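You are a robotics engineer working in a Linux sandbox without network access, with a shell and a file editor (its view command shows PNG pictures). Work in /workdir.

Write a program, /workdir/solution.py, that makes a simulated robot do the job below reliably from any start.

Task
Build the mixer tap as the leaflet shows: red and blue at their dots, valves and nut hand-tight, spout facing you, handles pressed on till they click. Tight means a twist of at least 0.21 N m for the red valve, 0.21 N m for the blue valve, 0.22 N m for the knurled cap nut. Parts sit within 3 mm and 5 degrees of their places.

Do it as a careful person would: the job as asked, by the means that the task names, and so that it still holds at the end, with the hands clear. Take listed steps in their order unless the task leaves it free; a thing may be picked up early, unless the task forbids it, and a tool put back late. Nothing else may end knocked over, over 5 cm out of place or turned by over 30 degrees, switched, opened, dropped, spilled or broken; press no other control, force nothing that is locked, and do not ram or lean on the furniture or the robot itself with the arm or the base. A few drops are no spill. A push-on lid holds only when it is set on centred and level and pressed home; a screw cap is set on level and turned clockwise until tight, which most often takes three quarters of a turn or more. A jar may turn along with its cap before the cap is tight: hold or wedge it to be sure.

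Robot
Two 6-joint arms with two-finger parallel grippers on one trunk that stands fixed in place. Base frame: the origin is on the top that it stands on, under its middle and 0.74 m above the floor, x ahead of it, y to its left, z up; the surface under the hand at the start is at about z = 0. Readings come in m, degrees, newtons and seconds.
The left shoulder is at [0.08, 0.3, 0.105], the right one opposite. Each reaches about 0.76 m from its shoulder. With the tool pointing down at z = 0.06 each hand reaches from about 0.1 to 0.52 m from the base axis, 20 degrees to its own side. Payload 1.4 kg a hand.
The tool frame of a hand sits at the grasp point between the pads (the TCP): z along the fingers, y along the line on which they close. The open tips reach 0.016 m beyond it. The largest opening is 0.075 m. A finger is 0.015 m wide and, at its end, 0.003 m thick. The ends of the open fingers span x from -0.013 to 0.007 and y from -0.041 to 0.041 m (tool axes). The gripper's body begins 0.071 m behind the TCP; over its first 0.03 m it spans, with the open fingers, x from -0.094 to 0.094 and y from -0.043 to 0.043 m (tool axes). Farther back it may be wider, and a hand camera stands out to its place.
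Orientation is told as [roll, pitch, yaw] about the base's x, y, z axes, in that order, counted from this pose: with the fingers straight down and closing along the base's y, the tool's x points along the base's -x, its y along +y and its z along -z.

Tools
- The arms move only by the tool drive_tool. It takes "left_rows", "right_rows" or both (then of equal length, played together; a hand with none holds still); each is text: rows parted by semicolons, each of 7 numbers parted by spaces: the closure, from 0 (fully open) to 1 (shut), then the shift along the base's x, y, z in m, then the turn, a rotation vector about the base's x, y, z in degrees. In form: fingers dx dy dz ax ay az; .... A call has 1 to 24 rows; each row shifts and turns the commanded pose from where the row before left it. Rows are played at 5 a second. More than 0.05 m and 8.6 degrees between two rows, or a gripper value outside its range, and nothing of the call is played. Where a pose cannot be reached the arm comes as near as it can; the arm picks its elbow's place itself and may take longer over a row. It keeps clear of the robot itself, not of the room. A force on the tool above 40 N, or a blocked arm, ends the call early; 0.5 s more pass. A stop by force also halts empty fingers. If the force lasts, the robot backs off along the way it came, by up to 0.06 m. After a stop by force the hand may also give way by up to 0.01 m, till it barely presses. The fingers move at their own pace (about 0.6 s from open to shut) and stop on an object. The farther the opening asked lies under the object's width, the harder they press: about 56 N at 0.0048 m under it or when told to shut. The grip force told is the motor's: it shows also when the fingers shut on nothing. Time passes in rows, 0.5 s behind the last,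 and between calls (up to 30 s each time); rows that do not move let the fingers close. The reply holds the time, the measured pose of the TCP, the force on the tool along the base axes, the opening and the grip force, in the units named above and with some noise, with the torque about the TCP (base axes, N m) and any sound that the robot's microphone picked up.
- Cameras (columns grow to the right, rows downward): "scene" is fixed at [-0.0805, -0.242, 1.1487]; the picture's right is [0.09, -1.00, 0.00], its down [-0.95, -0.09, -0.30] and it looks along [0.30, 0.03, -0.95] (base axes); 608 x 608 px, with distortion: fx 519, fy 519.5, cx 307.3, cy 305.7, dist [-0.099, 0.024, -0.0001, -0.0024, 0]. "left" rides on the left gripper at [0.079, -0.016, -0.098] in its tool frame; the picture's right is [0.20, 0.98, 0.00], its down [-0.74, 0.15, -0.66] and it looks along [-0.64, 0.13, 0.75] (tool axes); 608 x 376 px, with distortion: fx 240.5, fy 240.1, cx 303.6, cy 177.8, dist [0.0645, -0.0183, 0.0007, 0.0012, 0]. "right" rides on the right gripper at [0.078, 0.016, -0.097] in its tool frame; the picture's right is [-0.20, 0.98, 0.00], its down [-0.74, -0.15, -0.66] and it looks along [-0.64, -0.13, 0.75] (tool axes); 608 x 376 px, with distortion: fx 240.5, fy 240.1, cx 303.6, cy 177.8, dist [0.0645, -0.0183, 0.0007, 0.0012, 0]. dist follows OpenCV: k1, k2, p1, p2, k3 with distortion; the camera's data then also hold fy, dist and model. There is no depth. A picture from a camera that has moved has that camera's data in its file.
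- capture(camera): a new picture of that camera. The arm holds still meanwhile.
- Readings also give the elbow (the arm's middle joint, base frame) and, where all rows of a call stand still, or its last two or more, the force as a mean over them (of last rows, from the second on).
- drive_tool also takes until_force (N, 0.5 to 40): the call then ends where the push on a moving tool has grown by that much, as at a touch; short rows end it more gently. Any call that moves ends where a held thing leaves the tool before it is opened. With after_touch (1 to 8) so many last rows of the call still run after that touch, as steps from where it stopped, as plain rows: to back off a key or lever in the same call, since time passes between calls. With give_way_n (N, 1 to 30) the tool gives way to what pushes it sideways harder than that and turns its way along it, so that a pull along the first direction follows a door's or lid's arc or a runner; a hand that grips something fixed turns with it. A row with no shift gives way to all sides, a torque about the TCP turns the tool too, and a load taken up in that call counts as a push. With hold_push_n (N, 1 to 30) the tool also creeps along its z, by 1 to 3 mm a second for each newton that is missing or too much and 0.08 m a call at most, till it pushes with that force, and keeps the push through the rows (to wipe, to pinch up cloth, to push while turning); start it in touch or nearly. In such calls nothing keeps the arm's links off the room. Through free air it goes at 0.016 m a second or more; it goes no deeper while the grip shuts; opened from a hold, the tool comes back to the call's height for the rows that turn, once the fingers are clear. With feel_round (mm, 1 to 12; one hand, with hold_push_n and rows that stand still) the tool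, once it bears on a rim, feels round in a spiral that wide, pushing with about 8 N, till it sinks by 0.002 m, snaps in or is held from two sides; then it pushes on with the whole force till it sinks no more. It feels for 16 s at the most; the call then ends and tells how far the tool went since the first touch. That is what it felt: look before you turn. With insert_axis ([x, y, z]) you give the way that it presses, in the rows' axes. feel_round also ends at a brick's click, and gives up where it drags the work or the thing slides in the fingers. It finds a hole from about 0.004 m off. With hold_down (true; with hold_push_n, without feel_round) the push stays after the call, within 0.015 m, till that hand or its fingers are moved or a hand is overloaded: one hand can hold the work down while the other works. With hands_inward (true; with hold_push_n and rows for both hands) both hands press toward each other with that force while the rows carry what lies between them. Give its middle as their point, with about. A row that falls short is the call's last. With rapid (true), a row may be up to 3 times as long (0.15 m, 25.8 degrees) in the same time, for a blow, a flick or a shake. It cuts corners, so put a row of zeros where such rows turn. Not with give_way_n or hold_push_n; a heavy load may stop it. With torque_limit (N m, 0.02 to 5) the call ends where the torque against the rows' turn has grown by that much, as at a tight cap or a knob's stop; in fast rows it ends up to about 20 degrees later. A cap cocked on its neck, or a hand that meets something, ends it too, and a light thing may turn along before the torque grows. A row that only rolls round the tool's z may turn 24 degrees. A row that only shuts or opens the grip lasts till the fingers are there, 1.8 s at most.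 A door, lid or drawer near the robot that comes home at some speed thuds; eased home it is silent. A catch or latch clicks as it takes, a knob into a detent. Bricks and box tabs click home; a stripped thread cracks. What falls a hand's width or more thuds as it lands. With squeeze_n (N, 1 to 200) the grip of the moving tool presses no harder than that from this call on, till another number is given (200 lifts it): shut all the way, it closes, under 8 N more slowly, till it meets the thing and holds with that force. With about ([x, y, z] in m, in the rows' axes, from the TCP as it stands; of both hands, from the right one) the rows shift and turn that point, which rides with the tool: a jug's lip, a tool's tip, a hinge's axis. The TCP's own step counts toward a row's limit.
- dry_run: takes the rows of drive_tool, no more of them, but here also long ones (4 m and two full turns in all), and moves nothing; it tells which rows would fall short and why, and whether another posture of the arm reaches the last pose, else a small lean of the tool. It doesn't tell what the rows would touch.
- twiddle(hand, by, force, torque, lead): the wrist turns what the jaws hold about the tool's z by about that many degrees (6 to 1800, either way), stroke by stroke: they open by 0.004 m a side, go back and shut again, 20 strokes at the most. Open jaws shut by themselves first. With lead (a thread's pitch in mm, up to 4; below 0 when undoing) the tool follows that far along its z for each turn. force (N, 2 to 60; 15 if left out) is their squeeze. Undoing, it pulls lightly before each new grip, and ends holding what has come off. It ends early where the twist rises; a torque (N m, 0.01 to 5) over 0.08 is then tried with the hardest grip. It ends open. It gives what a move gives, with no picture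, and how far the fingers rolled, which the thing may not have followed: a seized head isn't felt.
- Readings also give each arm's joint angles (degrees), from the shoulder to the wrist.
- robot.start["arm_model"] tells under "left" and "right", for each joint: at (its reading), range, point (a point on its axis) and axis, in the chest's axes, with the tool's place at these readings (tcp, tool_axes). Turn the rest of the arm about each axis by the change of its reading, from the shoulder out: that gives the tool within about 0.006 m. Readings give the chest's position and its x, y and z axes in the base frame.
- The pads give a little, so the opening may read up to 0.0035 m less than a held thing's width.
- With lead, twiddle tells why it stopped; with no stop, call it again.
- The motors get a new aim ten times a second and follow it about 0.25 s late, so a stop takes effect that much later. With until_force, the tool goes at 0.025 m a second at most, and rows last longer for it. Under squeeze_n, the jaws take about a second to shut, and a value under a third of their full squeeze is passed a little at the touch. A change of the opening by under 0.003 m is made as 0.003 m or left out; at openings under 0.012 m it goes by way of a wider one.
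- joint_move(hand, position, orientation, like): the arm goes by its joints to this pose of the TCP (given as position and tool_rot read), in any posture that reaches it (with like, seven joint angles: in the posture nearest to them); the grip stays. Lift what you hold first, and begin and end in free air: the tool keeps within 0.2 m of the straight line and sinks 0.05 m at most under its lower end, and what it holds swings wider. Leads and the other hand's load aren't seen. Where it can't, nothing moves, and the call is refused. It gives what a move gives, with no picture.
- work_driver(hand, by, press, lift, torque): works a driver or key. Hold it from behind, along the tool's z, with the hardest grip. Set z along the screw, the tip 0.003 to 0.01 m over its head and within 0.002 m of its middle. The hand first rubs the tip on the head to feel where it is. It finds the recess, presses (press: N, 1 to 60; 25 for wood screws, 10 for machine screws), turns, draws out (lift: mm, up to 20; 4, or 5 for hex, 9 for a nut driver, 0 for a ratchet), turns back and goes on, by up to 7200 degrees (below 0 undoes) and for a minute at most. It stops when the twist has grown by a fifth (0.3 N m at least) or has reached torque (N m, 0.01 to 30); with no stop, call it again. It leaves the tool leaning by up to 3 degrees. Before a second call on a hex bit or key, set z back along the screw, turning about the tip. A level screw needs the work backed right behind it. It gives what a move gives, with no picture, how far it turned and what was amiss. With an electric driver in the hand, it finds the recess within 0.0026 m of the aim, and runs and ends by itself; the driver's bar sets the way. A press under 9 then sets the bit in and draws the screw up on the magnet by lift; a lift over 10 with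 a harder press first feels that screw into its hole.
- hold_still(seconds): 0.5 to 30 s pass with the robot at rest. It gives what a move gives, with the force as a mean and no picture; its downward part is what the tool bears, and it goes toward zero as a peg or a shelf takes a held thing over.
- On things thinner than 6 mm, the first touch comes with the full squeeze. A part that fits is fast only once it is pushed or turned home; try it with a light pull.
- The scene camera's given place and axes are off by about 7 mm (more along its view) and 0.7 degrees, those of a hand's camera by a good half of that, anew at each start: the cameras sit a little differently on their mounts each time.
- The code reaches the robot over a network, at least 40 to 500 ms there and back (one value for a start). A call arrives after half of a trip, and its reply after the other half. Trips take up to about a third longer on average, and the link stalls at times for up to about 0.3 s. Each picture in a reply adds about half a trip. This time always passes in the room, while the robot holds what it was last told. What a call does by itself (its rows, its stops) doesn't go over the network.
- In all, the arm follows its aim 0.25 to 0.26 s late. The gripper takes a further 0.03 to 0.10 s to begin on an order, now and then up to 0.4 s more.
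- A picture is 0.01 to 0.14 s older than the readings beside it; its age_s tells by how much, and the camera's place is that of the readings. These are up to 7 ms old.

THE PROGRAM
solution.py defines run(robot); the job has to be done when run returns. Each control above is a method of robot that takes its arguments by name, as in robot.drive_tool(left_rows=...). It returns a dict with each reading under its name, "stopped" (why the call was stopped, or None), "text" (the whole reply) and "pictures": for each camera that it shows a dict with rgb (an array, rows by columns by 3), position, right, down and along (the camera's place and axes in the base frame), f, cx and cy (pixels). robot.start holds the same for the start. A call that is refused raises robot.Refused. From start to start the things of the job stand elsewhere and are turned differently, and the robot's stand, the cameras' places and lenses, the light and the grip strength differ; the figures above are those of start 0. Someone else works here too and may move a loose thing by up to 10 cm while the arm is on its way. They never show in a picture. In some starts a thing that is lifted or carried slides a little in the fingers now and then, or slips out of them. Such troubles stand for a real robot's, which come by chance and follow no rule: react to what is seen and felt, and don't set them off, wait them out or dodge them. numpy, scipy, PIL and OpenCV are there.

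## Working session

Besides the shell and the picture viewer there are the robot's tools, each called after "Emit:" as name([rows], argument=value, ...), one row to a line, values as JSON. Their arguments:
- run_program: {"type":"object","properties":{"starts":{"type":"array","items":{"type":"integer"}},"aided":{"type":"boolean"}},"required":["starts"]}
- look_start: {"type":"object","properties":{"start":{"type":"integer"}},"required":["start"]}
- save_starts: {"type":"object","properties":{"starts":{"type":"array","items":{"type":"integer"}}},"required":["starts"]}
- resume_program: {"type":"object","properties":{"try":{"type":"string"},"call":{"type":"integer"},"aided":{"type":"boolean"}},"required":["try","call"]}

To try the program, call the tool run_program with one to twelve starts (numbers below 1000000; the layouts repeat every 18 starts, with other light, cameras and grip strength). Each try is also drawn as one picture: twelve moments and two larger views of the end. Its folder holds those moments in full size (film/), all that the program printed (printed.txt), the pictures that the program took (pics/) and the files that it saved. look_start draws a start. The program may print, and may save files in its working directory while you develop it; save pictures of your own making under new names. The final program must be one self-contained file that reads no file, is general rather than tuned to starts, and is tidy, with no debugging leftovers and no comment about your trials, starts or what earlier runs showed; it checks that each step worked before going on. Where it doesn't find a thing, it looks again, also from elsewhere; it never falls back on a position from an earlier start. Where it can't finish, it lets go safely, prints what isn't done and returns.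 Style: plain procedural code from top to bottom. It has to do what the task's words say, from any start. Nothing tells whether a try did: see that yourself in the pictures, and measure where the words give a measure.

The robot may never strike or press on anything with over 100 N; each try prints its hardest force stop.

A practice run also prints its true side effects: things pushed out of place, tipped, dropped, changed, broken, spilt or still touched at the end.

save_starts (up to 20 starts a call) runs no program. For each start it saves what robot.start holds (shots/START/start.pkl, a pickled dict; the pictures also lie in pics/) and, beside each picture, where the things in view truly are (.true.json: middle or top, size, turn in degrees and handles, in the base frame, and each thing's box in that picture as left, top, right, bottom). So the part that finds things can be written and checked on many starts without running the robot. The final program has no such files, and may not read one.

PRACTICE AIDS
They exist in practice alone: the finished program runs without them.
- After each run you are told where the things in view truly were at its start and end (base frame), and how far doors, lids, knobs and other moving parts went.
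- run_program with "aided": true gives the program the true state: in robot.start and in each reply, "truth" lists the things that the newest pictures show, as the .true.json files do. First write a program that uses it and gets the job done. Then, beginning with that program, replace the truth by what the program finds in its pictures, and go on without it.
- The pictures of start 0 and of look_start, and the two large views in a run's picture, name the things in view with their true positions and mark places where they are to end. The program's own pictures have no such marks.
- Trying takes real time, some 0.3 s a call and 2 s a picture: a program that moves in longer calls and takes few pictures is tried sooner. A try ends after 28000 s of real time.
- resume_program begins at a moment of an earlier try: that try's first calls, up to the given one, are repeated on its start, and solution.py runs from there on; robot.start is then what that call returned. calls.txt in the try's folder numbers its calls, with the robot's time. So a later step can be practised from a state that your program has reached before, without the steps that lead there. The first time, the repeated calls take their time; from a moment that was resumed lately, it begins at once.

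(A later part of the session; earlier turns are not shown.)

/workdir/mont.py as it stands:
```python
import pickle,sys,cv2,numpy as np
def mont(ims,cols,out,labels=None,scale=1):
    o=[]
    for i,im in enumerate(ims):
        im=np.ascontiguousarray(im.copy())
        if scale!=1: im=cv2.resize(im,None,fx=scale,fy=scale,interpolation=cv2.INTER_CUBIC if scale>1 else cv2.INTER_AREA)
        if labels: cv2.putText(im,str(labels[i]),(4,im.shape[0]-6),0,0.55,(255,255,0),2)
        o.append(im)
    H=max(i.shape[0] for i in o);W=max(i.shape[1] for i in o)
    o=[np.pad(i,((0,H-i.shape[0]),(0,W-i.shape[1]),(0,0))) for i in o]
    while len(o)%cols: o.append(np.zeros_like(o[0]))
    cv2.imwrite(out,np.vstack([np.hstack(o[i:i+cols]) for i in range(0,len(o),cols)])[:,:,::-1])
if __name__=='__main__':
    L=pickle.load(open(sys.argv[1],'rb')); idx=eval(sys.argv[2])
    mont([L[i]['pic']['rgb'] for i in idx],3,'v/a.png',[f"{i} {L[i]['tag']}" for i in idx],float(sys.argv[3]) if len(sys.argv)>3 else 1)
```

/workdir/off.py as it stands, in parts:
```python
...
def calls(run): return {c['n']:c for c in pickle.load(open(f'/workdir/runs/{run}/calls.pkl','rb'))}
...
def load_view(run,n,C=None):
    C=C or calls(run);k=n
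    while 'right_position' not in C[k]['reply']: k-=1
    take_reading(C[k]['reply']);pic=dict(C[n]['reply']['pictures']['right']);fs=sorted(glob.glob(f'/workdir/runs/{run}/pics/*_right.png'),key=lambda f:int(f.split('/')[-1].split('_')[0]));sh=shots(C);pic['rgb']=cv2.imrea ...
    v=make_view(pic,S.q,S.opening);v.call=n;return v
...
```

Emit:
run_program(starts=[309,310,311,312,313,314,315,316,317,318,319,320])

```text
start 309: the program ran to its end; ended at 1802 s after 1015 calls; force stops 0; side effects: none; picture: runs/042_start309/film.png
truly, at the start (base frame, m): black sealing washer middle [0.242, 0.116, 0.021], turned -91.0 degrees; valve shroud middle [0.316, -0.382, 0.023], turned 13.0 degrees; small white ring middle [0.377, 0.114, 0.02], turned -91.0 degrees; large white ring middle [0.442, 0.113, 0.02], turned -91.0 degrees; black sealing washer middle [0.241, 0.052, 0.021], turned -91.0 degrees; valve shroud middle [0.18, -0.416, 0.023], turned 66.0 degrees; small white ring middle [0.376, 0.05, 0.02], turned -91.0 degrees; large white ring middle [0.441, 0.049, 0.02], turned -91.0 degrees; swivel spout middle [0.448, -0.2, 0.045], turned -176.0 degrees; red valve middle [0.309, 0.115, 0.041], turned -91.0 degrees; red-capped handle middle [0.235, -0.188, 0.014], turned 89.0 degrees; blue valve middle [0.429, -0.025, 0.016], turned -161.0 degrees; blue-capped handle middle [0.452, -0.427, 0.014], turned 50.0 degrees; knurled cap nut middle [0.211, -0.35, 0.011], turned 90.0 degrees; clear juice cup middle [0.368, 0.285, 0.026], turned -90.0 degrees; crank middle [0.478, 0.329, 0.039], turned -90.0 degrees
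truly, at the end (base frame, m): valve shroud middle [0.348, -0.074, 0.086], turned 72.0 degrees; small white ring middle [0.348, -0.226, 0.112], turned -132.0 degrees; large white ring middle [0.349, -0.15, 0.116], turned -128.0 degrees; valve shroud middle [0.348, -0.226, 0.086], turned -173.0 degrees; small white ring middle [0.348, -0.074, 0.112], turned -105.0 degrees; large white ring middle [0.348, -0.15, 0.065], turned -101.0 degrees; swivel spout middle [0.293, -0.151, 0.103], turned -90.0 degrees; red-capped handle middle [0.348, -0.074, 0.128], turned -2.0 degrees; blue-capped handle middle [0.348, -0.226, 0.128], turned 90.0 degrees; knurled cap nut middle [0.348, -0.15, 0.129], turned 135.0 degrees; juicer stand middle [0.348, 0.475, 0.058], turned -90.0 degrees; clear juice cup middle [0.368, 0.285, 0.026], turned -90.0 degrees; brown auger middle [0.253, 0.29, 0.048], turned -90.0 degrees; crank middle [0.478, 0.329, 0.039], turned -90.0 degrees; white thrust washer middle [0.478, 0.44, 0.02], turned -90.0 degrees; blue draining board middle [0.478, 0.4, 0.014], turned -90.0 degrees
The tap is built.

start 310: the program ran to its end; ended at 1374 s after 1030 calls; force stops 0; side effects: none; picture: runs/042_start310/film.png
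truly, at the start (base frame, m): black sealing washer middle [0.26, 0.122, 0.021], turned -91.0 degrees; valve shroud middle [0.176, -0.354, 0.023], turned 92.0 degrees; small white ring middle [0.395, 0.119, 0.02], turned -91.0 degrees; large white ring middle [0.46, 0.117, 0.02], turned -91.0 degrees; black sealing washer middle [0.259, 0.058, 0.021], turned -91.0 degrees; valve shroud middle [0.258, -0.364, 0.023], turned -134.0 degrees; small white ring middle [0.394, 0.055, 0.02], turned -91.0 degrees; large white ring middle [0.459, 0.053, 0.02], turned -91.0 degrees; swivel spout middle [0.458, -0.244, 0.045], turned -178.0 degrees; red valve middle [0.327, 0.12, 0.041], turned -91.0 degrees; red-capped handle middle [0.273, -0.222, 0.014], turned 36.0 degrees; blue valve middle [0.431, -0.025, 0.016], turned -160.0 degrees; blue-capped handle middle [0.348, -0.344, 0.014], turned 144.0 degrees; knurled cap nut middle [0.255, -0.135, 0.011], turned 129.0 degrees; clear juice cup middle [0.368, 0.285, 0.026], turned -90.0 degrees; crank middle [0.478, 0.329, 0.039], turned -90.0 degrees
truly, at the end (base frame, m): valve shroud middle [0.348, -0.226, 0.086], turned 161.0 degrees; small white ring middle [0.348, -0.226, 0.112], turned -124.0 degrees; large white ring middle [0.348, -0.15, 0.116], turned -116.0 degrees; valve shroud middle [0.348, -0.073, 0.086], turned -98.0 degrees; small white ring middle [0.348, -0.074, 0.112], turned -103.0 degrees; large white ring middle [0.348, -0.15, 0.065], turned -103.0 degrees; swivel spout middle [0.294, -0.15, 0.103], turned -90.0 degrees; red-capped handle middle [0.348, -0.074, 0.128], turned 0.0 degrees; blue-capped handle middle [0.348, -0.226, 0.128], turned -177.0 degrees; knurled cap nut middle [0.348,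 -0.15, 0.129], turned 43.0 degrees; clear juice cup middle [0.368, 0.285, 0.026], turned -90.0 degrees; juicer stand middle [0.348, 0.475, 0.058], turned -90.0 degrees; brown auger middle [0.253, 0.29, 0.048], turned -90.0 degrees; crank middle [0.478, 0.329, 0.039], turned -90.0 degrees; white thrust washer middle [0.478, 0.44, 0.02], turned -90.0 degrees; blue draining board middle [0.478, 0.4, 0.014], turned -90.0 degrees
Trouble: the blue valve is no longer where it was
The tap is built.

start 311: the program ran to its end; ended at 2021 s after 1126 calls; force stops 0; side effects: none; picture: runs/042_start311/film.png
truly, at the start (base frame, m): black sealing washer middle [0.258, 0.022, 0.021], turned -90.0 degrees; valve shroud middle [0.278, -0.28, 0.023], turned -153.0 degrees; small white ring middle [0.393, 0.022, 0.02], turned -90.0 degrees; large white ring middle [0.458, 0.022, 0.02], turned -90.0 degrees; black sealing washer middle [0.258, -0.042, 0.021], turned -90.0 degrees; valve shroud middle [0.189, -0.559, 0.023], turned -125.0 degrees; small white ring middle [0.393, -0.042, 0.02], turned -90.0 degrees; large white ring middle [0.458, -0.042, 0.02], turned -90.0 degrees; swivel spout middle [0.464, -0.339, 0.045], turned -171.0 degrees; red valve middle [0.313, 0.07, 0.016], turned 91.0 degrees; red-capped handle middle [0.261, -0.403, 0.014], turned 79.0 degrees; blue valve middle [0.362, -0.097, 0.016], turned -20.0 degrees; blue-capped handle middle [0.268, -0.483, 0.014], turned 106.0 degrees; knurled cap nut middle [0.113, -0.495, 0.011], turned -124.0 degrees; juicer stand middle [0.348, 0.375, 0.058], turned -90.0 degrees; white thrust washer middle [0.478, 0.34, 0.02], turned -90.0 degrees
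truly, at the end (base frame, m): valve shroud middle [0.348, -0.174, 0.086], turned -132.0 degrees; small white ring middle [0.346, -0.326, 0.13], turned -114.0 degrees; large white ring middle [0.458, 0.022, 0.02], turned -90.0 degrees; valve shroud middle [0.348, -0.326, 0.086], turned -36.0 degrees; small white ring middle [0.348, -0.174, 0.112], turned -100.0 degrees; large white ring middle [0.458, -0.042, 0.02], turned -90.0 degrees; swivel spout middle [0.464, -0.339, 0.045], turned -171.0 degrees; red valve middle [0.348, -0.174, 0.101], turned 125.0 degrees; red-capped handle middle [0.261, -0.403, 0.014], turned 79.0 degrees; blue-capped handle middle [0.268, -0.483, 0.014], turned 106.0 degrees; knurled cap nut middle [0.113, -0.495, 0.011], turned -124.0 degrees; juicer stand middle [0.348, 0.375, 0.058], turned -90.0 degrees; white thrust washer middle [0.478, 0.34, 0.02], turned -90.0 degrees; orange sealing ring middle [0.478, 0.415, 0.02], turned -90.0 degrees; blue draining board middle [0.478, 0.3, 0.014], turned -90.0 degrees; crank middle [0.478, 0.229, 0.039], turned -90.0 degrees
Trouble: the small ring does not sit in its place
Trouble: the small ring was not found
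Trouble: the small ring does not sit in its place
Trouble: the small ring was not found
Trouble: the small ring does not sit in its place
Trouble: the small ring was not found
Trouble: the small ring does not sit in its place
Trouble: the small ring was not found
Trouble: the small ring does not sit in its place
Trouble: the small ring was not found
Not done, since it went wrong too often: small ring, large ring, spout, large ring, nut, red handle, blue handle.

start 312: the program ran to its end; ended at 1527 s after 972 calls; force stops 0; side effects: none; picture: runs/042_start312/film.png
truly, at the start (base frame, m): black sealing washer middle [0.258, 0.022, 0.021], turned -90.0 degrees; valve shroud middle [0.222, -0.406, 0.023], turned -24.0 degrees; small white ring middle [0.393, 0.022, 0.02], turned -90.0 degrees; large white ring middle [0.458, 0.022, 0.02], turned -90.0 degrees; black sealing washer middle [0.258, -0.042, 0.021], turned -90.0 degrees; valve shroud middle [0.237, -0.184, 0.023], turned 123.0 degrees; small white ring middle [0.393, -0.042, 0.02], turned -90.0 degrees; large white ring middle [0.458, -0.042, 0.02], turned -90.0 degrees; swivel spout middle [0.48, -0.305, 0.045], turned -177.0 degrees; red valve middle [0.322, -0.099, 0.016], turned -34.0 degrees; red-capped handle middle [0.34, -0.445, 0.014], turned -132.0 degrees; blue valve middle [0.429, -0.119, 0.016], turned 150.0 degrees; blue-capped handle middle [0.152, -0.514, 0.014], turned -52.0 degrees; knurled cap nut middle [0.151, -0.365, 0.011], turned -101.0 degrees; juicer stand middle [0.348, 0.375, 0.058], turned -90.0 degrees; white thrust washer middle [0.478, 0.34, 0.02], turned -90.0 degrees
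truly, at the end (base frame, m): valve shroud middle [0.348, -0.327, 0.086], turned -57.0 degrees; large white ring middle [0.349, -0.25, 0.116], turned -122.0 degrees; valve shroud middle [0.348, -0.174, 0.086], turned 143.0 degrees; small white ring middle [0.348, -0.326, 0.112], turned -136.0 degrees; swivel spout middle [0.294, -0.25, 0.103], turned -91.0 degrees; red-capped handle middle [0.348, -0.174, 0.128], turned -88.0 degrees; blue-capped handle middle [0.348, -0.326, 0.128], turned -1.0 degrees; knurled cap nut middle [0.348, -0.25, 0.129], turned -26.0 degrees; juicer stand middle [0.348, 0.375, 0.058], turned -90.0 degrees; white thrust washer middle [0.478, 0.34, 0.02], turned -90.0 degrees; orange sealing ring middle [0.478, 0.415, 0.02], turned -90.0 degrees; blue draining board middle [0.478, 0.3, 0.014], turned -90.0 degrees; crank middle [0.478, 0.229, 0.039], turned -90.0 degrees; steel strainer middle [0.238, 0.535, 0.031], turned -90.0 degrees; clear juice cup middle [0.368, 0.185, 0.026], turned -90.0 degrees; brown auger middle [0.253, 0.19, 0.048], turned -90.0 degrees
Trouble: the red valve slipped out of the fingers
The tap is built.

start 313: the program ran to its end; ended at 1274 s after 991 calls; force stops 0; side effects: none; picture: runs/042_start313/film.png
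truly, at the start (base frame, m): black sealing washer middle [0.222, 0.101, 0.021], turned -94.0 degrees; valve shroud middle [0.523, -0.432, 0.023], turned 132.0 degrees; small white ring middle [0.356, 0.091, 0.02], turned -94.0 degrees; large white ring middle [0.421, 0.086, 0.02], turned -94.0 degrees; black sealing washer middle [0.217, 0.037, 0.021], turned -94.0 degrees; valve shroud middle [0.201, -0.251, 0.023], turned 112.0 degrees; small white ring middle [0.352, 0.027, 0.02], turned -94.0 degrees; large white ring middle [0.416, 0.022, 0.02], turned -94.0 degrees; swivel spout middle [0.435, -0.228, 0.045], turned 176.0 degrees; red valve middle [0.28, 0.146, 0.016], turned 179.0 degrees; red-capped handle middle [0.413, -0.376, 0.014], turned 52.0 degrees; blue valve middle [0.292, 0.062, 0.025], turned -27.0 degrees; blue-capped handle middle [0.253, -0.445, 0.014], turned -106.0 degrees; knurled cap nut middle [0.241, -0.368, 0.011], turned 92.0 degrees; clear juice cup middle [0.368, 0.285, 0.026], turned -90.0 degrees; crank middle [0.478, 0.329, 0.039], turned -90.0 degrees
truly, at the end (base frame, m): valve shroud middle [0.348, -0.074, 0.086], turned -178.0 degrees; small white ring middle [0.348, -0.226, 0.112], turned -124.0 degrees; large white ring middle [0.349, -0.15, 0.116], turned -130.0 degrees; valve shroud middle [0.347, -0.226, 0.086], turned 132.0 degrees; small white ring middle [0.347, -0.074, 0.112], turned -107.0 degrees; large white ring middle [0.348, -0.15, 0.065], turned -96.0 degrees; swivel spout middle [0.293, -0.15, 0.103], turned -91.0 degrees; red-capped handle middle [0.348, -0.074, 0.128], turned 89.0 degrees; blue-capped handle middle [0.348, -0.226, 0.128], turned 1.0 degrees; knurled cap nut middle [0.348, -0.15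, 0.129], turned 128.0 degrees; juicer stand middle [0.348, 0.475, 0.058], turned -90.0 degrees; clear juice cup middle [0.368, 0.285, 0.026], turned -90.0 degrees; brown auger middle [0.253, 0.29, 0.048], turned -90.0 degrees; crank middle [0.478, 0.329, 0.039], turned -90.0 degrees; white thrust washer middle [0.478, 0.44, 0.02], turned -90.0 degrees; blue draining board middle [0.478, 0.4, 0.014], turned -90.0 degrees
The tap is built.

start 314: the program ran to its end; ended at 1345 s after 1042 calls; force stops 0; side effects: none; picture: runs/042_start314/film.png
truly, at the start (base frame, m): black sealing washer middle [0.258, 0.122, 0.021], turned -90.0 degrees; valve shroud middle [0.187, -0.341, 0.023], turned -73.0 degrees; small white ring middle [0.393, 0.122, 0.02], turned -90.0 degrees; large white ring middle [0.458, 0.122, 0.02], turned -90.0 degrees; black sealing washer middle [0.258, 0.058, 0.021], turned -90.0 degrees; valve shroud middle [0.441, -0.382, 0.023], turned 28.0 degrees; small white ring middle [0.393, 0.058, 0.02], turned -90.0 degrees; large white ring middle [0.458, 0.058, 0.02], turned -90.0 degrees; swivel spout middle [0.448, -0.215, 0.045], turned 174.0 degrees; red valve middle [0.325, 0.122, 0.041], turned -90.0 degrees; red-capped handle middle [0.289, -0.343, 0.014], turned 24.0 degrees; blue valve middle [0.365, -0.004, 0.016], turned 2.0 degrees; blue-capped handle middle [0.288, -0.448, 0.014], turned 27.0 degrees; knurled cap nut middle [0.237, -0.259, 0.011], turned -135.0 degrees; clear juice cup middle [0.368, 0.285, 0.026], turned -90.0 degrees; crank middle [0.478, 0.329, 0.039], turned -90.0 degrees
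truly, at the end (base frame, m): valve shroud middle [0.348, -0.226, 0.086], turned -95.0 degrees; small white ring middle [0.348, -0.226, 0.112], turned -149.0 degrees; large white ring middle [0.348, -0.15, 0.116], turned -113.0 degrees; valve shroud middle [0.348, -0.075, 0.086], turned 81.0 degrees; small white ring middle [0.348, -0.074, 0.112], turned -100.0 degrees; large white ring middle [0.348, -0.15, 0.065], turned -101.0 degrees; swivel spout middle [0.293, -0.149, 0.103], turned -92.0 degrees; red-capped handle middle [0.348, -0.074, 0.128], turned 0.0 degrees; blue-capped handle middle [0.348, -0.226, 0.128], turned 92.0 degrees; knurled cap nut middle [0.348, -0.15, 0.129], turned -119.0 degrees; juicer stand middle [0.348, 0.475, 0.058], turned -90.0 degrees; clear juice cup middle [0.368, 0.285, 0.026], turned -90.0 degrees; brown auger middle [0.253, 0.29, 0.048], turned -90.0 degrees; crank middle [0.478, 0.329, 0.039], turned -90.0 degrees; white thrust washer middle [0.478, 0.44, 0.02], turned -90.0 degrees; blue draining board middle [0.478, 0.4, 0.014], turned -90.0 degrees
The tap is built.

start 315: the program ran to its end; ended at 1437 s after 1035 calls; force stops 0; side effects: none; picture: runs/042_start315/film.png
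truly, at the start (base frame, m): black sealing washer middle [0.214, 0.164, 0.021], turned -88.0 degrees; valve shroud middle [0.176, -0.259, 0.023], turned 141.0 degrees; small white ring middle [0.349, 0.168, 0.02], turned -88.0 degrees; large white ring middle [0.413, 0.17, 0.02], turned -88.0 degrees; black sealing washer middle [0.216, 0.1, 0.021], turned -88.0 degrees; valve shroud middle [0.426, -0.314, 0.023], turned 57.0 degrees; small white ring middle [0.35, 0.104, 0.02], turned -88.0 degrees; large white ring middle [0.415, 0.106, 0.02], turned -88.0 degrees; swivel spout middle [0.418, -0.123, 0.045], turned 177.0 degrees; red valve middle [0.3, 0.12, 0.025], turned 87.0 degrees; red-capped handle middle [0.348, -0.303, 0.014], turned 106.0 degrees; blue valve middle [0.331, 0.059, 0.016], turned -123.0 degrees; blue-capped handle middle [0.251, -0.379, 0.014], turned -167.0 degrees; knurled cap nut middle [0.205, -0.132, 0.011], turned -93.0 degrees; crank middle [0.428, 0.379, 0.039], turned -90.0 degrees; green pusher middle [0.428, 0.245, 0.016], turned -90.0 degrees
truly, at the end (base frame, m): valve shroud middle [0.298, -0.176, 0.086], turned 163.0 degrees; small white ring middle [0.298, -0.177, 0.112], turned -120.0 degrees; large white ring middle [0.299, -0.1, 0.116], turned -105.0 degrees; valve shroud middle [0.297, -0.024, 0.086], turned 106.0 degrees; small white ring middle [0.298, -0.024, 0.112], turned -89.0 degrees; large white ring middle [0.298, -0.1, 0.065], turned -90.0 degrees; swivel spout middle [0.244, -0.1, 0.103], turned -91.0 degrees; red-capped handle middle [0.298, -0.024, 0.128], turned -177.0 degrees; blue valve middle [0.298, -0.176, 0.101], turned -123.0 degrees; blue-capped handle middle [0.298, -0.176, 0.128],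 turned -179.0 degrees; knurled cap nut middle [0.298, -0.1, 0.129], turned -146.0 degrees; crank middle [0.428, 0.379, 0.039], turned -90.0 degrees; clear juice cup middle [0.318, 0.335, 0.026], turned -90.0 degrees; green pulp cup middle [0.318, 0.248, 0.026], turned -90.0 degrees; brown auger middle [0.203, 0.34, 0.048], turned -90.0 degrees; blue draining board middle [0.428, 0.45, 0.014], turned -90.0 degrees
Trouble: the shroud slid in the fingers
Trouble: the blue handle can't be brought to its place as it is held
The tap is built.

start 316: the program ran to its end; ended at 2142 s after 1346 calls; force stops 0; side effects: none; picture: runs/042_start316/film.png
truly, at the start (base frame, m): black sealing washer middle [0.258, 0.122, 0.021], turned -90.0 degrees; valve shroud middle [0.338, -0.402, 0.023], turned 112.0 degrees; small white ring middle [0.393, 0.122, 0.02], turned -90.0 degrees; large white ring middle [0.458, 0.122, 0.02], turned -90.0 degrees; black sealing washer middle [0.258, 0.058, 0.021], turned -90.0 degrees; small white ring middle [0.393, 0.058, 0.02], turned -90.0 degrees; large white ring middle [0.458, 0.058, 0.02], turned -90.0 degrees; swivel spout middle [0.451, -0.2, 0.045], turned 174.0 degrees; red valve middle [0.325, 0.122, 0.041], turned -90.0 degrees; red-capped handle middle [0.241, -0.209, 0.014], turned -99.0 degrees; blue valve middle [0.416, -0.017, 0.016], turned -116.0 degrees; blue-capped handle middle [0.436, -0.407, 0.014], turned -138.0 degrees; clear juice cup middle [0.368, 0.285, 0.026], turned -90.0 degrees; crank middle [0.478, 0.329, 0.039], turned -90.0 degrees; green pulp cup middle [0.368, 0.198, 0.026], turned -90.0 degrees; grey spout rest middle [0.451, -0.191, 0.023], turned -96.0 degrees
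truly, at the end (base frame, m): valve shroud middle [0.347, -0.074, 0.086], turned 173.0 degrees; small white ring middle [0.348, -0.226, 0.112], turned -131.0 degrees; large white ring middle [0.349, -0.15, 0.116], turned -118.0 degrees; valve shroud middle [0.348, -0.227, 0.086], turned 72.0 degrees; small white ring middle [0.347, -0.074, 0.112], turned -100.0 degrees; large white ring middle [0.348, -0.15, 0.065], turned -113.0 degrees; swivel spout middle [0.294, -0.15, 0.103], turned -91.0 degrees; red-capped handle middle [0.348, -0.074, 0.128], turned -180.0 degrees; blue-capped handle middle [0.348, -0.226, 0.128], turned -89.0 degrees; knurled cap nut middle [0.348, -0.15, 0.129], turned -50.0 degrees; juicer stand middle [0.348, 0.475, 0.058], turned -90.0 degrees; clear juice cup middle [0.368, 0.285, 0.026], turned -90.0 degrees; brown auger middle [0.253, 0.29, 0.048], turned -90.0 degrees; crank middle [0.478, 0.329, 0.039], turned -90.0 degrees; white thrust washer middle [0.478, 0.44, 0.02], turned -90.0 degrees; blue draining board middle [0.478, 0.4, 0.014], turned -90.0 degrees
Trouble: the shroud is no longer where it was
Trouble: the shroud is no longer where it was
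Trouble: the shroud can't be taken where it is
Trouble: the shroud is no longer where it was
The tap is built.

start 317: the program ran to its end; ended at 1525 s after 1019 calls; force stops 1, the hardest at 40 N; side effects: none; picture: runs/042_start317/film.png
truly, at the start (base frame, m): black sealing washer middle [0.258, 0.172, 0.021], turned -90.0 degrees; valve shroud middle [0.488, -0.227, 0.023], turned 12.0 degrees; small white ring middle [0.393, 0.172, 0.02], turned -90.0 degrees; large white ring middle [0.458, 0.172, 0.02], turned -90.0 degrees; black sealing washer middle [0.258, 0.108, 0.021], turned -90.0 degrees; valve shroud middle [0.229, -0.153, 0.023], turned 99.0 degrees; small white ring middle [0.393, 0.108, 0.02], turned -90.0 degrees; large white ring middle [0.458, 0.108, 0.02], turned -90.0 degrees; swivel spout middle [0.459, -0.065, 0.045], turned -166.0 degrees; red valve middle [0.354, 0.176, 0.025], turned 46.0 degrees; red-capped handle middle [0.331, -0.324, 0.014], turned -51.0 degrees; blue valve middle [0.345, 0.058, 0.015], turned 64.0 degrees; blue-capped handle middle [0.236, -0.331, 0.014], turned 176.0 degrees; knurled cap nut middle [0.115, -0.131, 0.011], turned -57.0 degrees; clear juice cup middle [0.368, 0.335, 0.026], turned -90.0 degrees; green pulp cup middle [0.368, 0.248, 0.026], turned -90.0 degrees
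truly, at the end (base frame, m): valve shroud middle [0.348, -0.024, 0.086], turned 43.0 degrees; small white ring middle [0.348, -0.176, 0.112], turned -120.0 degrees; large white ring middle [0.348, -0.1, 0.116], turned -114.0 degrees; valve shroud middle [0.348, -0.176, 0.086], turned 79.0 degrees; small white ring middle [0.348, -0.024, 0.112], turned -101.0 degrees; large white ring middle [0.348, -0.1, 0.065], turned -101.0 degrees; swivel spout middle [0.293, -0.1, 0.103], turned -91.0 degrees; red valve middle [0.348, -0.024, 0.101], turned -142.0 degrees; red-capped handle middle [0.348, -0.024, 0.128], turned 0.0 degrees; blue-capped handle middle [0.348, -0.176, 0.128], turned -87.0 degrees; knurled cap nut middle [0.348, -0.1, 0.129], turned -97.0 degrees; clear juice cup middle [0.368, 0.335, 0.026], turned -90.0 degrees; brown auger middle [0.253, 0.34, 0.048], turned -90.0 degrees; crank middle [0.478, 0.379, 0.039], turned -90.0 degrees; green pulp cup middle [0.368, 0.248, 0.026], turned -90.0 degrees; juicer stand middle [0.348, 0.525, 0.058], turned -90.0 degrees
Trouble: the hand met something
The tap is built.

start 318: the program ran to its end; ended at 1420 s after 1045 calls; force stops 0; side effects: none; picture: runs/042_start318/film.png
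truly, at the start (base frame, m): black sealing washer middle [0.208, 0.172, 0.021], turned -90.0 degrees; valve shroud middle [0.178, 0.004, 0.023], turned -151.0 degrees; small white ring middle [0.343, 0.172, 0.02], turned -90.0 degrees; large white ring middle [0.408, 0.172, 0.02], turned -90.0 degrees; black sealing washer middle [0.208, 0.108, 0.021], turned -90.0 degrees; valve shroud middle [0.373, -0.285, 0.023], turned 164.0 degrees; small white ring middle [0.343, 0.108, 0.02], turned -90.0 degrees; large white ring middle [0.408, 0.108, 0.02], turned -90.0 degrees; swivel spout middle [0.409, -0.111, 0.045], turned -176.0 degrees; red valve middle [0.275, 0.172, 0.041], turned -90.0 degrees; red-capped handle middle [0.16, -0.141, 0.014], turned 6.0 degrees; blue valve middle [0.353, 0.049, 0.016], turned -172.0 degrees; blue-capped handle middle [0.293, -0.338, 0.014], turned -126.0 degrees; knurled cap nut middle [0.173, -0.321, 0.011], turned 120.0 degrees; crank middle [0.428, 0.379, 0.039], turned -90.0 degrees; green pusher middle [0.428, 0.245, 0.016], turned -90.0 degrees
truly, at the end (base frame, m): valve shroud middle [0.298, -0.023, 0.086], turned -173.0 degrees; small white ring middle [0.298, -0.176, 0.112], turned -126.0 degrees; large white ring middle [0.299, -0.1, 0.116], turned -103.0 degrees; valve shroud middle [0.298, -0.176, 0.086], turned 103.0 degrees; small white ring middle [0.298, -0.024, 0.112], turned -103.0 degrees; large white ring middle [0.298, -0.1, 0.065], turned -80.0 degrees; swivel spout middle [0.243, -0.099, 0.103], turned -91.0 degrees; red-capped handle middle [0.298, -0.024, 0.128], turned 3.0 degrees; blue-capped handle middle [0.298, -0.176, 0.128], turned -89.0 degrees; knurled cap nut middle [0.298, -0.1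, 0.129], turned -169.0 degrees; crank middle [0.428, 0.379, 0.039], turned -90.0 degrees; clear juice cup middle [0.318, 0.335, 0.026], turned -90.0 degrees; green pulp cup middle [0.318, 0.248, 0.026], turned -90.0 degrees; brown auger middle [0.203, 0.34, 0.048], turned -90.0 degrees; blue draining board middle [0.428, 0.45, 0.014], turned -90.0 degrees; white thrust washer middle [0.428, 0.49, 0.02], turned -90.0 degrees
Trouble: the shroud slipped out of the fingers
The tap is built.

start 319: the program ran to its end; ended at 1248 s after 903 calls; force stops 0; side effects: none; picture: runs/042_start319/film.png
truly, at the start (base frame, m): black sealing washer middle [0.258, 0.022, 0.021], turned -90.0 degrees; valve shroud middle [0.247, -0.206, 0.023], turned -130.0 degrees; small white ring middle [0.393, 0.022, 0.02], turned -90.0 degrees; large white ring middle [0.458, 0.022, 0.02], turned -90.0 degrees; black sealing washer middle [0.258, -0.042, 0.021], turned -90.0 degrees; valve shroud middle [0.145, -0.5, 0.023], turned -85.0 degrees; small white ring middle [0.393, -0.042, 0.02], turned -90.0 degrees; large white ring middle [0.458, -0.042, 0.02], turned -90.0 degrees; swivel spout middle [0.442, -0.255, 0.045], turned 176.0 degrees; red valve middle [0.325, 0.022, 0.041], turned -90.0 degrees; red-capped handle middle [0.478, -0.488, 0.014], turned 13.0 degrees; blue valve middle [0.354, -0.094, 0.017], turned 158.0 degrees; blue-capped handle middle [0.372, -0.535, 0.014], turned -9.0 degrees; knurled cap nut middle [0.35, -0.469, 0.011], turned -175.0 degrees; juicer stand middle [0.348, 0.375, 0.058], turned -90.0 degrees; white thrust washer middle [0.478, 0.34, 0.02], turned -90.0 degrees
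truly, at the end (base frame, m): valve shroud middle [0.348, -0.326, 0.086], turned 179.0 degrees; small white ring middle [0.348, -0.325, 0.112], turned -129.0 degrees; large white ring middle [0.349, -0.25, 0.116], turned -125.0 degrees; valve shroud middle [0.348, -0.175, 0.086], turned -4.0 degrees; small white ring middle [0.348, -0.174, 0.112], turned -99.0 degrees; large white ring middle [0.348, -0.251, 0.065], turned -102.0 degrees; swivel spout middle [0.293, -0.251, 0.103], turned -90.0 degrees; red-capped handle middle [0.348, -0.174, 0.128], turned 2.0 degrees; blue-capped handle middle [0.348, -0.326, 0.128], turned 91.0 degrees; knurled cap nut middle [0.348, -0.25, 0.129], turned -156.0 degrees; juicer stand middle [0.348, 0.375, 0.058], turned -90.0 degrees; white thrust washer middle [0.478, 0.34, 0.02], turned -90.0 degrees; orange sealing ring middle [0.478, 0.415, 0.02], turned -90.0 degrees; blue draining board middle [0.478, 0.3, 0.014], turned -90.0 degrees; crank middle [0.478, 0.229, 0.039], turned -90.0 degrees; clear juice cup middle [0.368, 0.185, 0.026], turned -90.0 degrees
The tap is built.

start 320: the program ran to its end; ended at 3456 s after 2998 calls; force stops 0; side effects: none; picture: runs/042_start320/film.png
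truly, at the start (base frame, m): black sealing washer middle [0.258, 0.072, 0.021], turned -90.0 degrees; valve shroud middle [0.267, -0.28, 0.023], turned -128.0 degrees; small white ring middle [0.393, 0.072, 0.02], turned -90.0 degrees; large white ring middle [0.458, 0.072, 0.02], turned -90.0 degrees; black sealing washer middle [0.258, 0.008, 0.021], turned -90.0 degrees; small white ring middle [0.393, 0.008, 0.02], turned -90.0 degrees; large white ring middle [0.458, 0.008, 0.02], turned -90.0 degrees; swivel spout middle [0.456, -0.21, 0.045], turned -160.0 degrees; red valve middle [0.288, -0.05, 0.016], turned 148.0 degrees; red-capped handle middle [0.438, -0.392, 0.014], turned 141.0 degrees; blue valve middle [0.346, -0.04, 0.015], turned 94.0 degrees; blue-capped handle middle [0.271, -0.438, 0.014], turned -2.0 degrees; knurled cap nut middle [0.307, -0.352, 0.011], turned -73.0 degrees; crank middle [0.478, 0.279, 0.039], turned -90.0 degrees; clear juice cup middle [0.368, 0.235, 0.026], turned -90.0 degrees; blue draining board middle [0.478, 0.35, 0.014], turned -90.0 degrees
truly, at the end (base frame, m): valve shroud middle [0.347, -0.124, 0.086], turned -107.0 degrees; small white ring middle [0.348, -0.277, 0.112], turned -132.0 degrees; large white ring middle [0.348, -0.199, 0.117], turned -117.0 degrees; valve shroud middle [0.348, -0.277, 0.086], turned -65.0 degrees; small white ring middle [0.348, -0.124, 0.112], turned -90.0 degrees; large white ring middle [0.349, -0.2, 0.065], turned -112.0 degrees; swivel spout middle [0.293, -0.2, 0.102], turned -90.0 degrees; red valve middle [0.348, -0.124, 0.101], turned 107.0 degrees; red-capped handle middle [0.438, -0.392, 0.014], turned 141.0 degrees; blue valve middle [0.348, -0.276, 0.101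], turned -99.0 degrees; knurled cap nut middle [0.112, -0.257, 0.017], turned -72.0 degrees; juicer stand middle [0.348, 0.425, 0.058], turned -90.0 degrees; white thrust washer middle [0.478, 0.39, 0.02], turned -90.0 degrees; clear juice cup middle [0.368, 0.235, 0.026], turned -90.0 degrees; crank middle [0.478, 0.279, 0.039], turned -90.0 degrees; brown auger middle [0.253, 0.24, 0.048], turned -90.0 degrees
Trouble: the blue valve slipped out of the fingers
Trouble: the shroud can't be brought to its place as it is held
Trouble: the nut slipped out of the fingers
Trouble: the nut does not sit in its place
Trouble: the nut can't be taken where it is
Trouble: the nut is no longer where it was
Trouble: the nut is no longer where it was
Trouble: the nut can't be taken where it is
Trouble: the nut can't be taken where it is
Trouble: the nut can't be taken where it is
Trouble: the nut is no longer where it was
Trouble: the nut can't be taken where it is
Not done, since it went wrong too often: nut, red handle, blue handle.
```

```bash
cd /workdir; ls runs/042_start311/pics | wc -l; python - <<'E'
import re
L=open('runs/042_start311/calls.txt').read().split('\n')
print(len(L)); k=0
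for l in L[:720]:
    if 'capture' in l: k+=1
print(k)
E
sed -n 520,700p runs/042_start311/calls.txt | tr '\n' '|' | cut -c1-4000; ls runs/042_start311/pics/*right.png | sed 's/.*\///;s/_right.png//' | sort -n | tr '\n' ' '
```

```text
786
1127
192
520 841.9 s drive_tool|521 842.2 s capture|522 843.6 s drive_tool|523 844.6 s drive_tool|524 845.0 s capture|525 846.2 s drive_tool|526 847.2 s drive_tool|527 848.2 s drive_tool|528 850.1 s drive_tool|529 851.9 s drive_tool|530 852.2 s capture|531 856.4 s drive_tool|532 856.7 s capture|533 858.3 s drive_tool|534 858.6 s capture|535 859.8 s drive_tool|536 860.8 s drive_tool|537 861.9 s drive_tool|538 862.9 s drive_tool|539 863.9 s drive_tool|540 864.9 s drive_tool|541 865.2 s capture|542 866.4 s drive_tool|543 867.6 s drive_tool|544 869.0 s drive_tool|545 869.4 s capture|546 871.3 s drive_tool|547 871.6 s capture|548 874.9 s drive_tool|549 875.2 s capture|550 878.9 s drive_tool|551 879.1 s capture|552 882.5 s drive_tool|553 882.9 s capture|554 885.4 s drive_tool|555 885.7 s capture|556 888.9 s drive_tool|557 889.2 s capture|558 891.7 s drive_tool|559 892.1 s capture|560 895.6 s drive_tool|561 895.9 s capture|562 899.3 s drive_tool|563 899.6 s capture|564 902.9 s drive_tool|565 903.2 s capture|566 906.2 s drive_tool|567 906.5 s capture|568 909.2 s drive_tool|569 909.6 s capture|570 912.0 s drive_tool|571 912.3 s capture|572 915.5 s drive_tool|573 915.8 s capture|574 921.5 s drive_tool|575 923.3 s drive_tool|576 923.7 s capture|577 929.4 s drive_tool|578 933.8 s drive_tool|579 934.1 s capture|580 938.0 s drive_tool|581 938.3 s capture|582 941.3 s drive_tool|583 941.6 s capture|584 947.5 s drive_tool|585 947.8 s capture|586 950.8 s drive_tool|587 951.1 s capture|588 954.4 s drive_tool|589 954.9 s capture|590 957.4 s drive_tool|591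 957.7 s capture|592 962.6 s drive_tool|593 962.9 s capture|594 965.6 s drive_tool|595 965.9 s capture|596 970.4 s drive_tool|597 970.7 s capture|598 974.0 s drive_tool|599 974.3 s capture|600 978.3 s drive_tool|601 978.6 s capture|602 981.4 s drive_tool|603 981.7 s capture|604 984.7 s drive_tool|605 984.9 s capture|606 988.6 s drive_tool|607 988.8 s capture|608 994.6 s drive_tool|609 995.0 s capture|610 997.7 s drive_tool|611 998.0 s capture|612 1002.6 s drive_tool|613 1003.0 s capture|614 1005.9 s drive_tool|615 1006.3 s capture|616 1012.2 s drive_tool|617 1014.0 s drive_tool|618 1014.3 s capture|619 1017.9 s drive_tool|620 1018.2 s capture|621 1020.4 s drive_tool|622 1020.7 s capture|623 1028.8 s drive_tool|624 1029.2 s capture|625 1032.4 s drive_tool|626 1032.7 s capture|627 1035.1 s drive_tool|628 1035.4 s capture|629 1038.1 s drive_tool|630 1038.5 s capture|631 1042.3 s drive_tool|632 1042.6 s capture|633 1047.0 s drive_tool|634 1047.3 s capture|635 1050.7 s drive_tool|636 1051.0 s capture|637 1053.8 s drive_tool|638 1054.1 s capture|639 1057.6 s drive_tool|640 1057.9 s capture|641 1063.7 s drive_tool|642 1066.3 s drive_tool|643 1066.6 s capture|644 1069.6 s drive_tool|645 1069.8 s capture|646 1073.4 s drive_tool|647 1073.8 s capture|648 1076.4 s drive_tool|649 1076.7 s capture|650 1080.1 s drive_tool|651 1080.4 s capture|652 1086.1 s drive_tool|653 1086.5 s capture|654 1088.8 s drive_tool|655 1089.1 s capture|656 1091.9 s drive_tool|657 1092.2 s capture|658 1095.8 s drive_tool|659 1096.1 s capture|660 1098.5 s drive_tool|661 1098.8 s capture|662 1102.9 s capture|663 1107.2 s drive_tool|664 1107.5 s capture|665 1110.8 s drive_tool|666 1111.1 s capture|667 1114.8 s drive_tool|668 1115.2 s capture|669 1117.9 s drive_tool|670 1118.2 s capture|671 1121.2 s drive_tool|672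 1121.5 s capture|673 1124.3 s drive_tool|674 1124.6 s capture|675 1128.3 s drive_tool|676 1128.7 s capture|677 1132.8 s drive_tool|678 1133.2 s capture|679 1136.5 s drive_tool|680 1136.8 s capture|681 1140.6 s drive_tool|682 1140.9 s capture|683 1144.7 s drive_tool|684 1145.0 s capture|685 1148.1 s drive_tool|686 1148.4 s capture|687 1154.1 s drive_tool|688 1155.1 s drive_tool|689 1155.4 s capture|690 1159.0 s drive_tool|691 1159.3 s capture|692 1161.5 s drive_tool|693 1161.8 s capture|694 1165.2 s drive_tool|695 1165.6 s capture|696 1171.6 s drive_tool|697 1173.8 s drive_tool|698 1174.1 s capture|699 1176.3 s drive_tool|700 1176.6 s ca
000 003 006 009 011 014 017 019 022 024 027 029 032 035 037 040 042 045 047 050 052 055 059 062 064 067 071 085 087 096 100 127 130 135 138 140 147 154 163 167 169 175 177 179 187 195 202 210 216 218 224 227 229 239 243 247 258 268 280 289 299 309 326 328 336 339 342 349 360 363 368 378 387 396 406 415 423 441 443 448 450 454 463 473 487 490 494 496 502 504 507 516 530 533 539 541 548 550 552 562 565 569 573 579 581 583 590 594 596 598 600 602 604 607 609 611 613 615 617 619 621 623 626 629 632 634 636 638 640 642 644 646 648 650 652 654 656 659 661 663 665 667 670 672 674 676 678 680 682 685 687 689 691 693 696 698 700 702 704 706 708 710 712 715 716 718 720 722 724 726 728 730 732 734 736 738 740 743 746 748 750 753 755 757 759 761 763 765 767 769 771 773 775 777 780 782 784 786 788 790 792 794 796 798 800 802 804 806 808 810 813 815 817 819 821 823 825 828 830 832 834 835 837 839 841 843 846 848 850 852 854 857 859 861 863 865 867 869 871 873 875 877 879 882 884 886 888 890 892 894 896 898 901 903 905 907 909 912 914 916 918 920 923 925 927 929 931 933 935 937 939 941 943 945 947 949 951 953 954 956 958 960 962 965 967 969 971 973 975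 977 979 981 983 986 988 990 992 994 996 998 1000 1002 1004 1006 1008 1011 1013 1015 1017 1019 1021 1023 1025 1027 1029 1031 1033 1035 1037 1039 1041 1043 1045 1047 1049 1051 1053 1055 1059 1061 1063 1065 1067 1069 1072 1073 1075 1077 1079 1081 1083 1085 1087 1089 1091 1093 1095 1097 1099 1101 1103 1105 1107 1110 1112 1114 1116 1118 1120 1122 1124 1126 1128 1130 1132 1134 1136 1139 1141 1143 1145 1147 1149 1151 1153 1155 1158 1160 1162 1164 1166 1168 1170 1172 1175 1177 1181 1183 1185 1187 1189 
```

View /workdir/runs/042_start311/film.png

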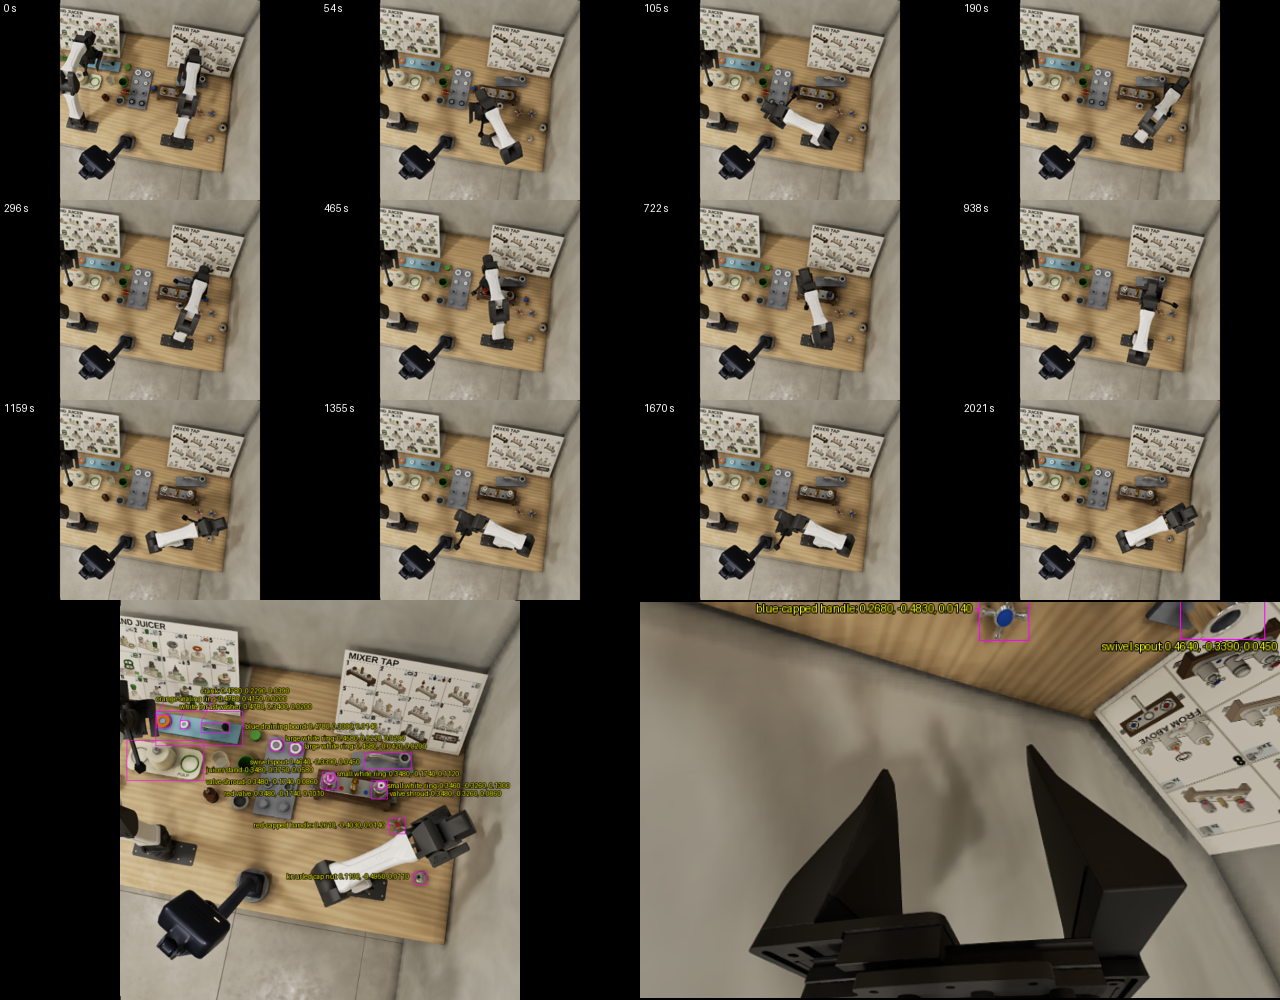

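```bash
cd /workdir; python - <<'E'
import cv2,numpy as np
from mont import mont
ns=[565,569,573,579,581,583,590,594,596,598,600,602]
ims=[cv2.imread('runs/042_start311/pics/%03d_right.png'%n)[:,:,::-1] for n in ns]
ims=[cv2.resize(im[20:300,150:470],None,fx=1.3,fy=1.3,interpolation=cv2.INTER_CUBIC) for im in ims]
mont(ims,4,'v/a.png',[str(n) for n in ns])
E
python - <<'E'
L=open('/workdir/runs/042_start311/calls.txt').read().split('\n')
caps=[l.split()[0] for l in L if 'capture' in l]
import glob
fs=sorted(int(f.split('/')[-1].split('_')[0]) for f in glob.glob('/workdir/runs/042_start311/pics/*_right.png'))[1:]
print(len(caps),len(fs),[(c,f) for c,f in zip(caps,fs) if 545<f<610])
E
```

```text
390 390 [('500', 548), ('502', 550), ('504', 552), ('514', 562), ('517', 565), ('521', 569), ('524', 573), ('530', 579), ('532', 581), ('534', 583), ('541', 590), ('545', 594), ('547', 596), ('549', 598), ('551', 600), ('553', 602), ('555', 604), ('557', 607), ('559', 609)]
```

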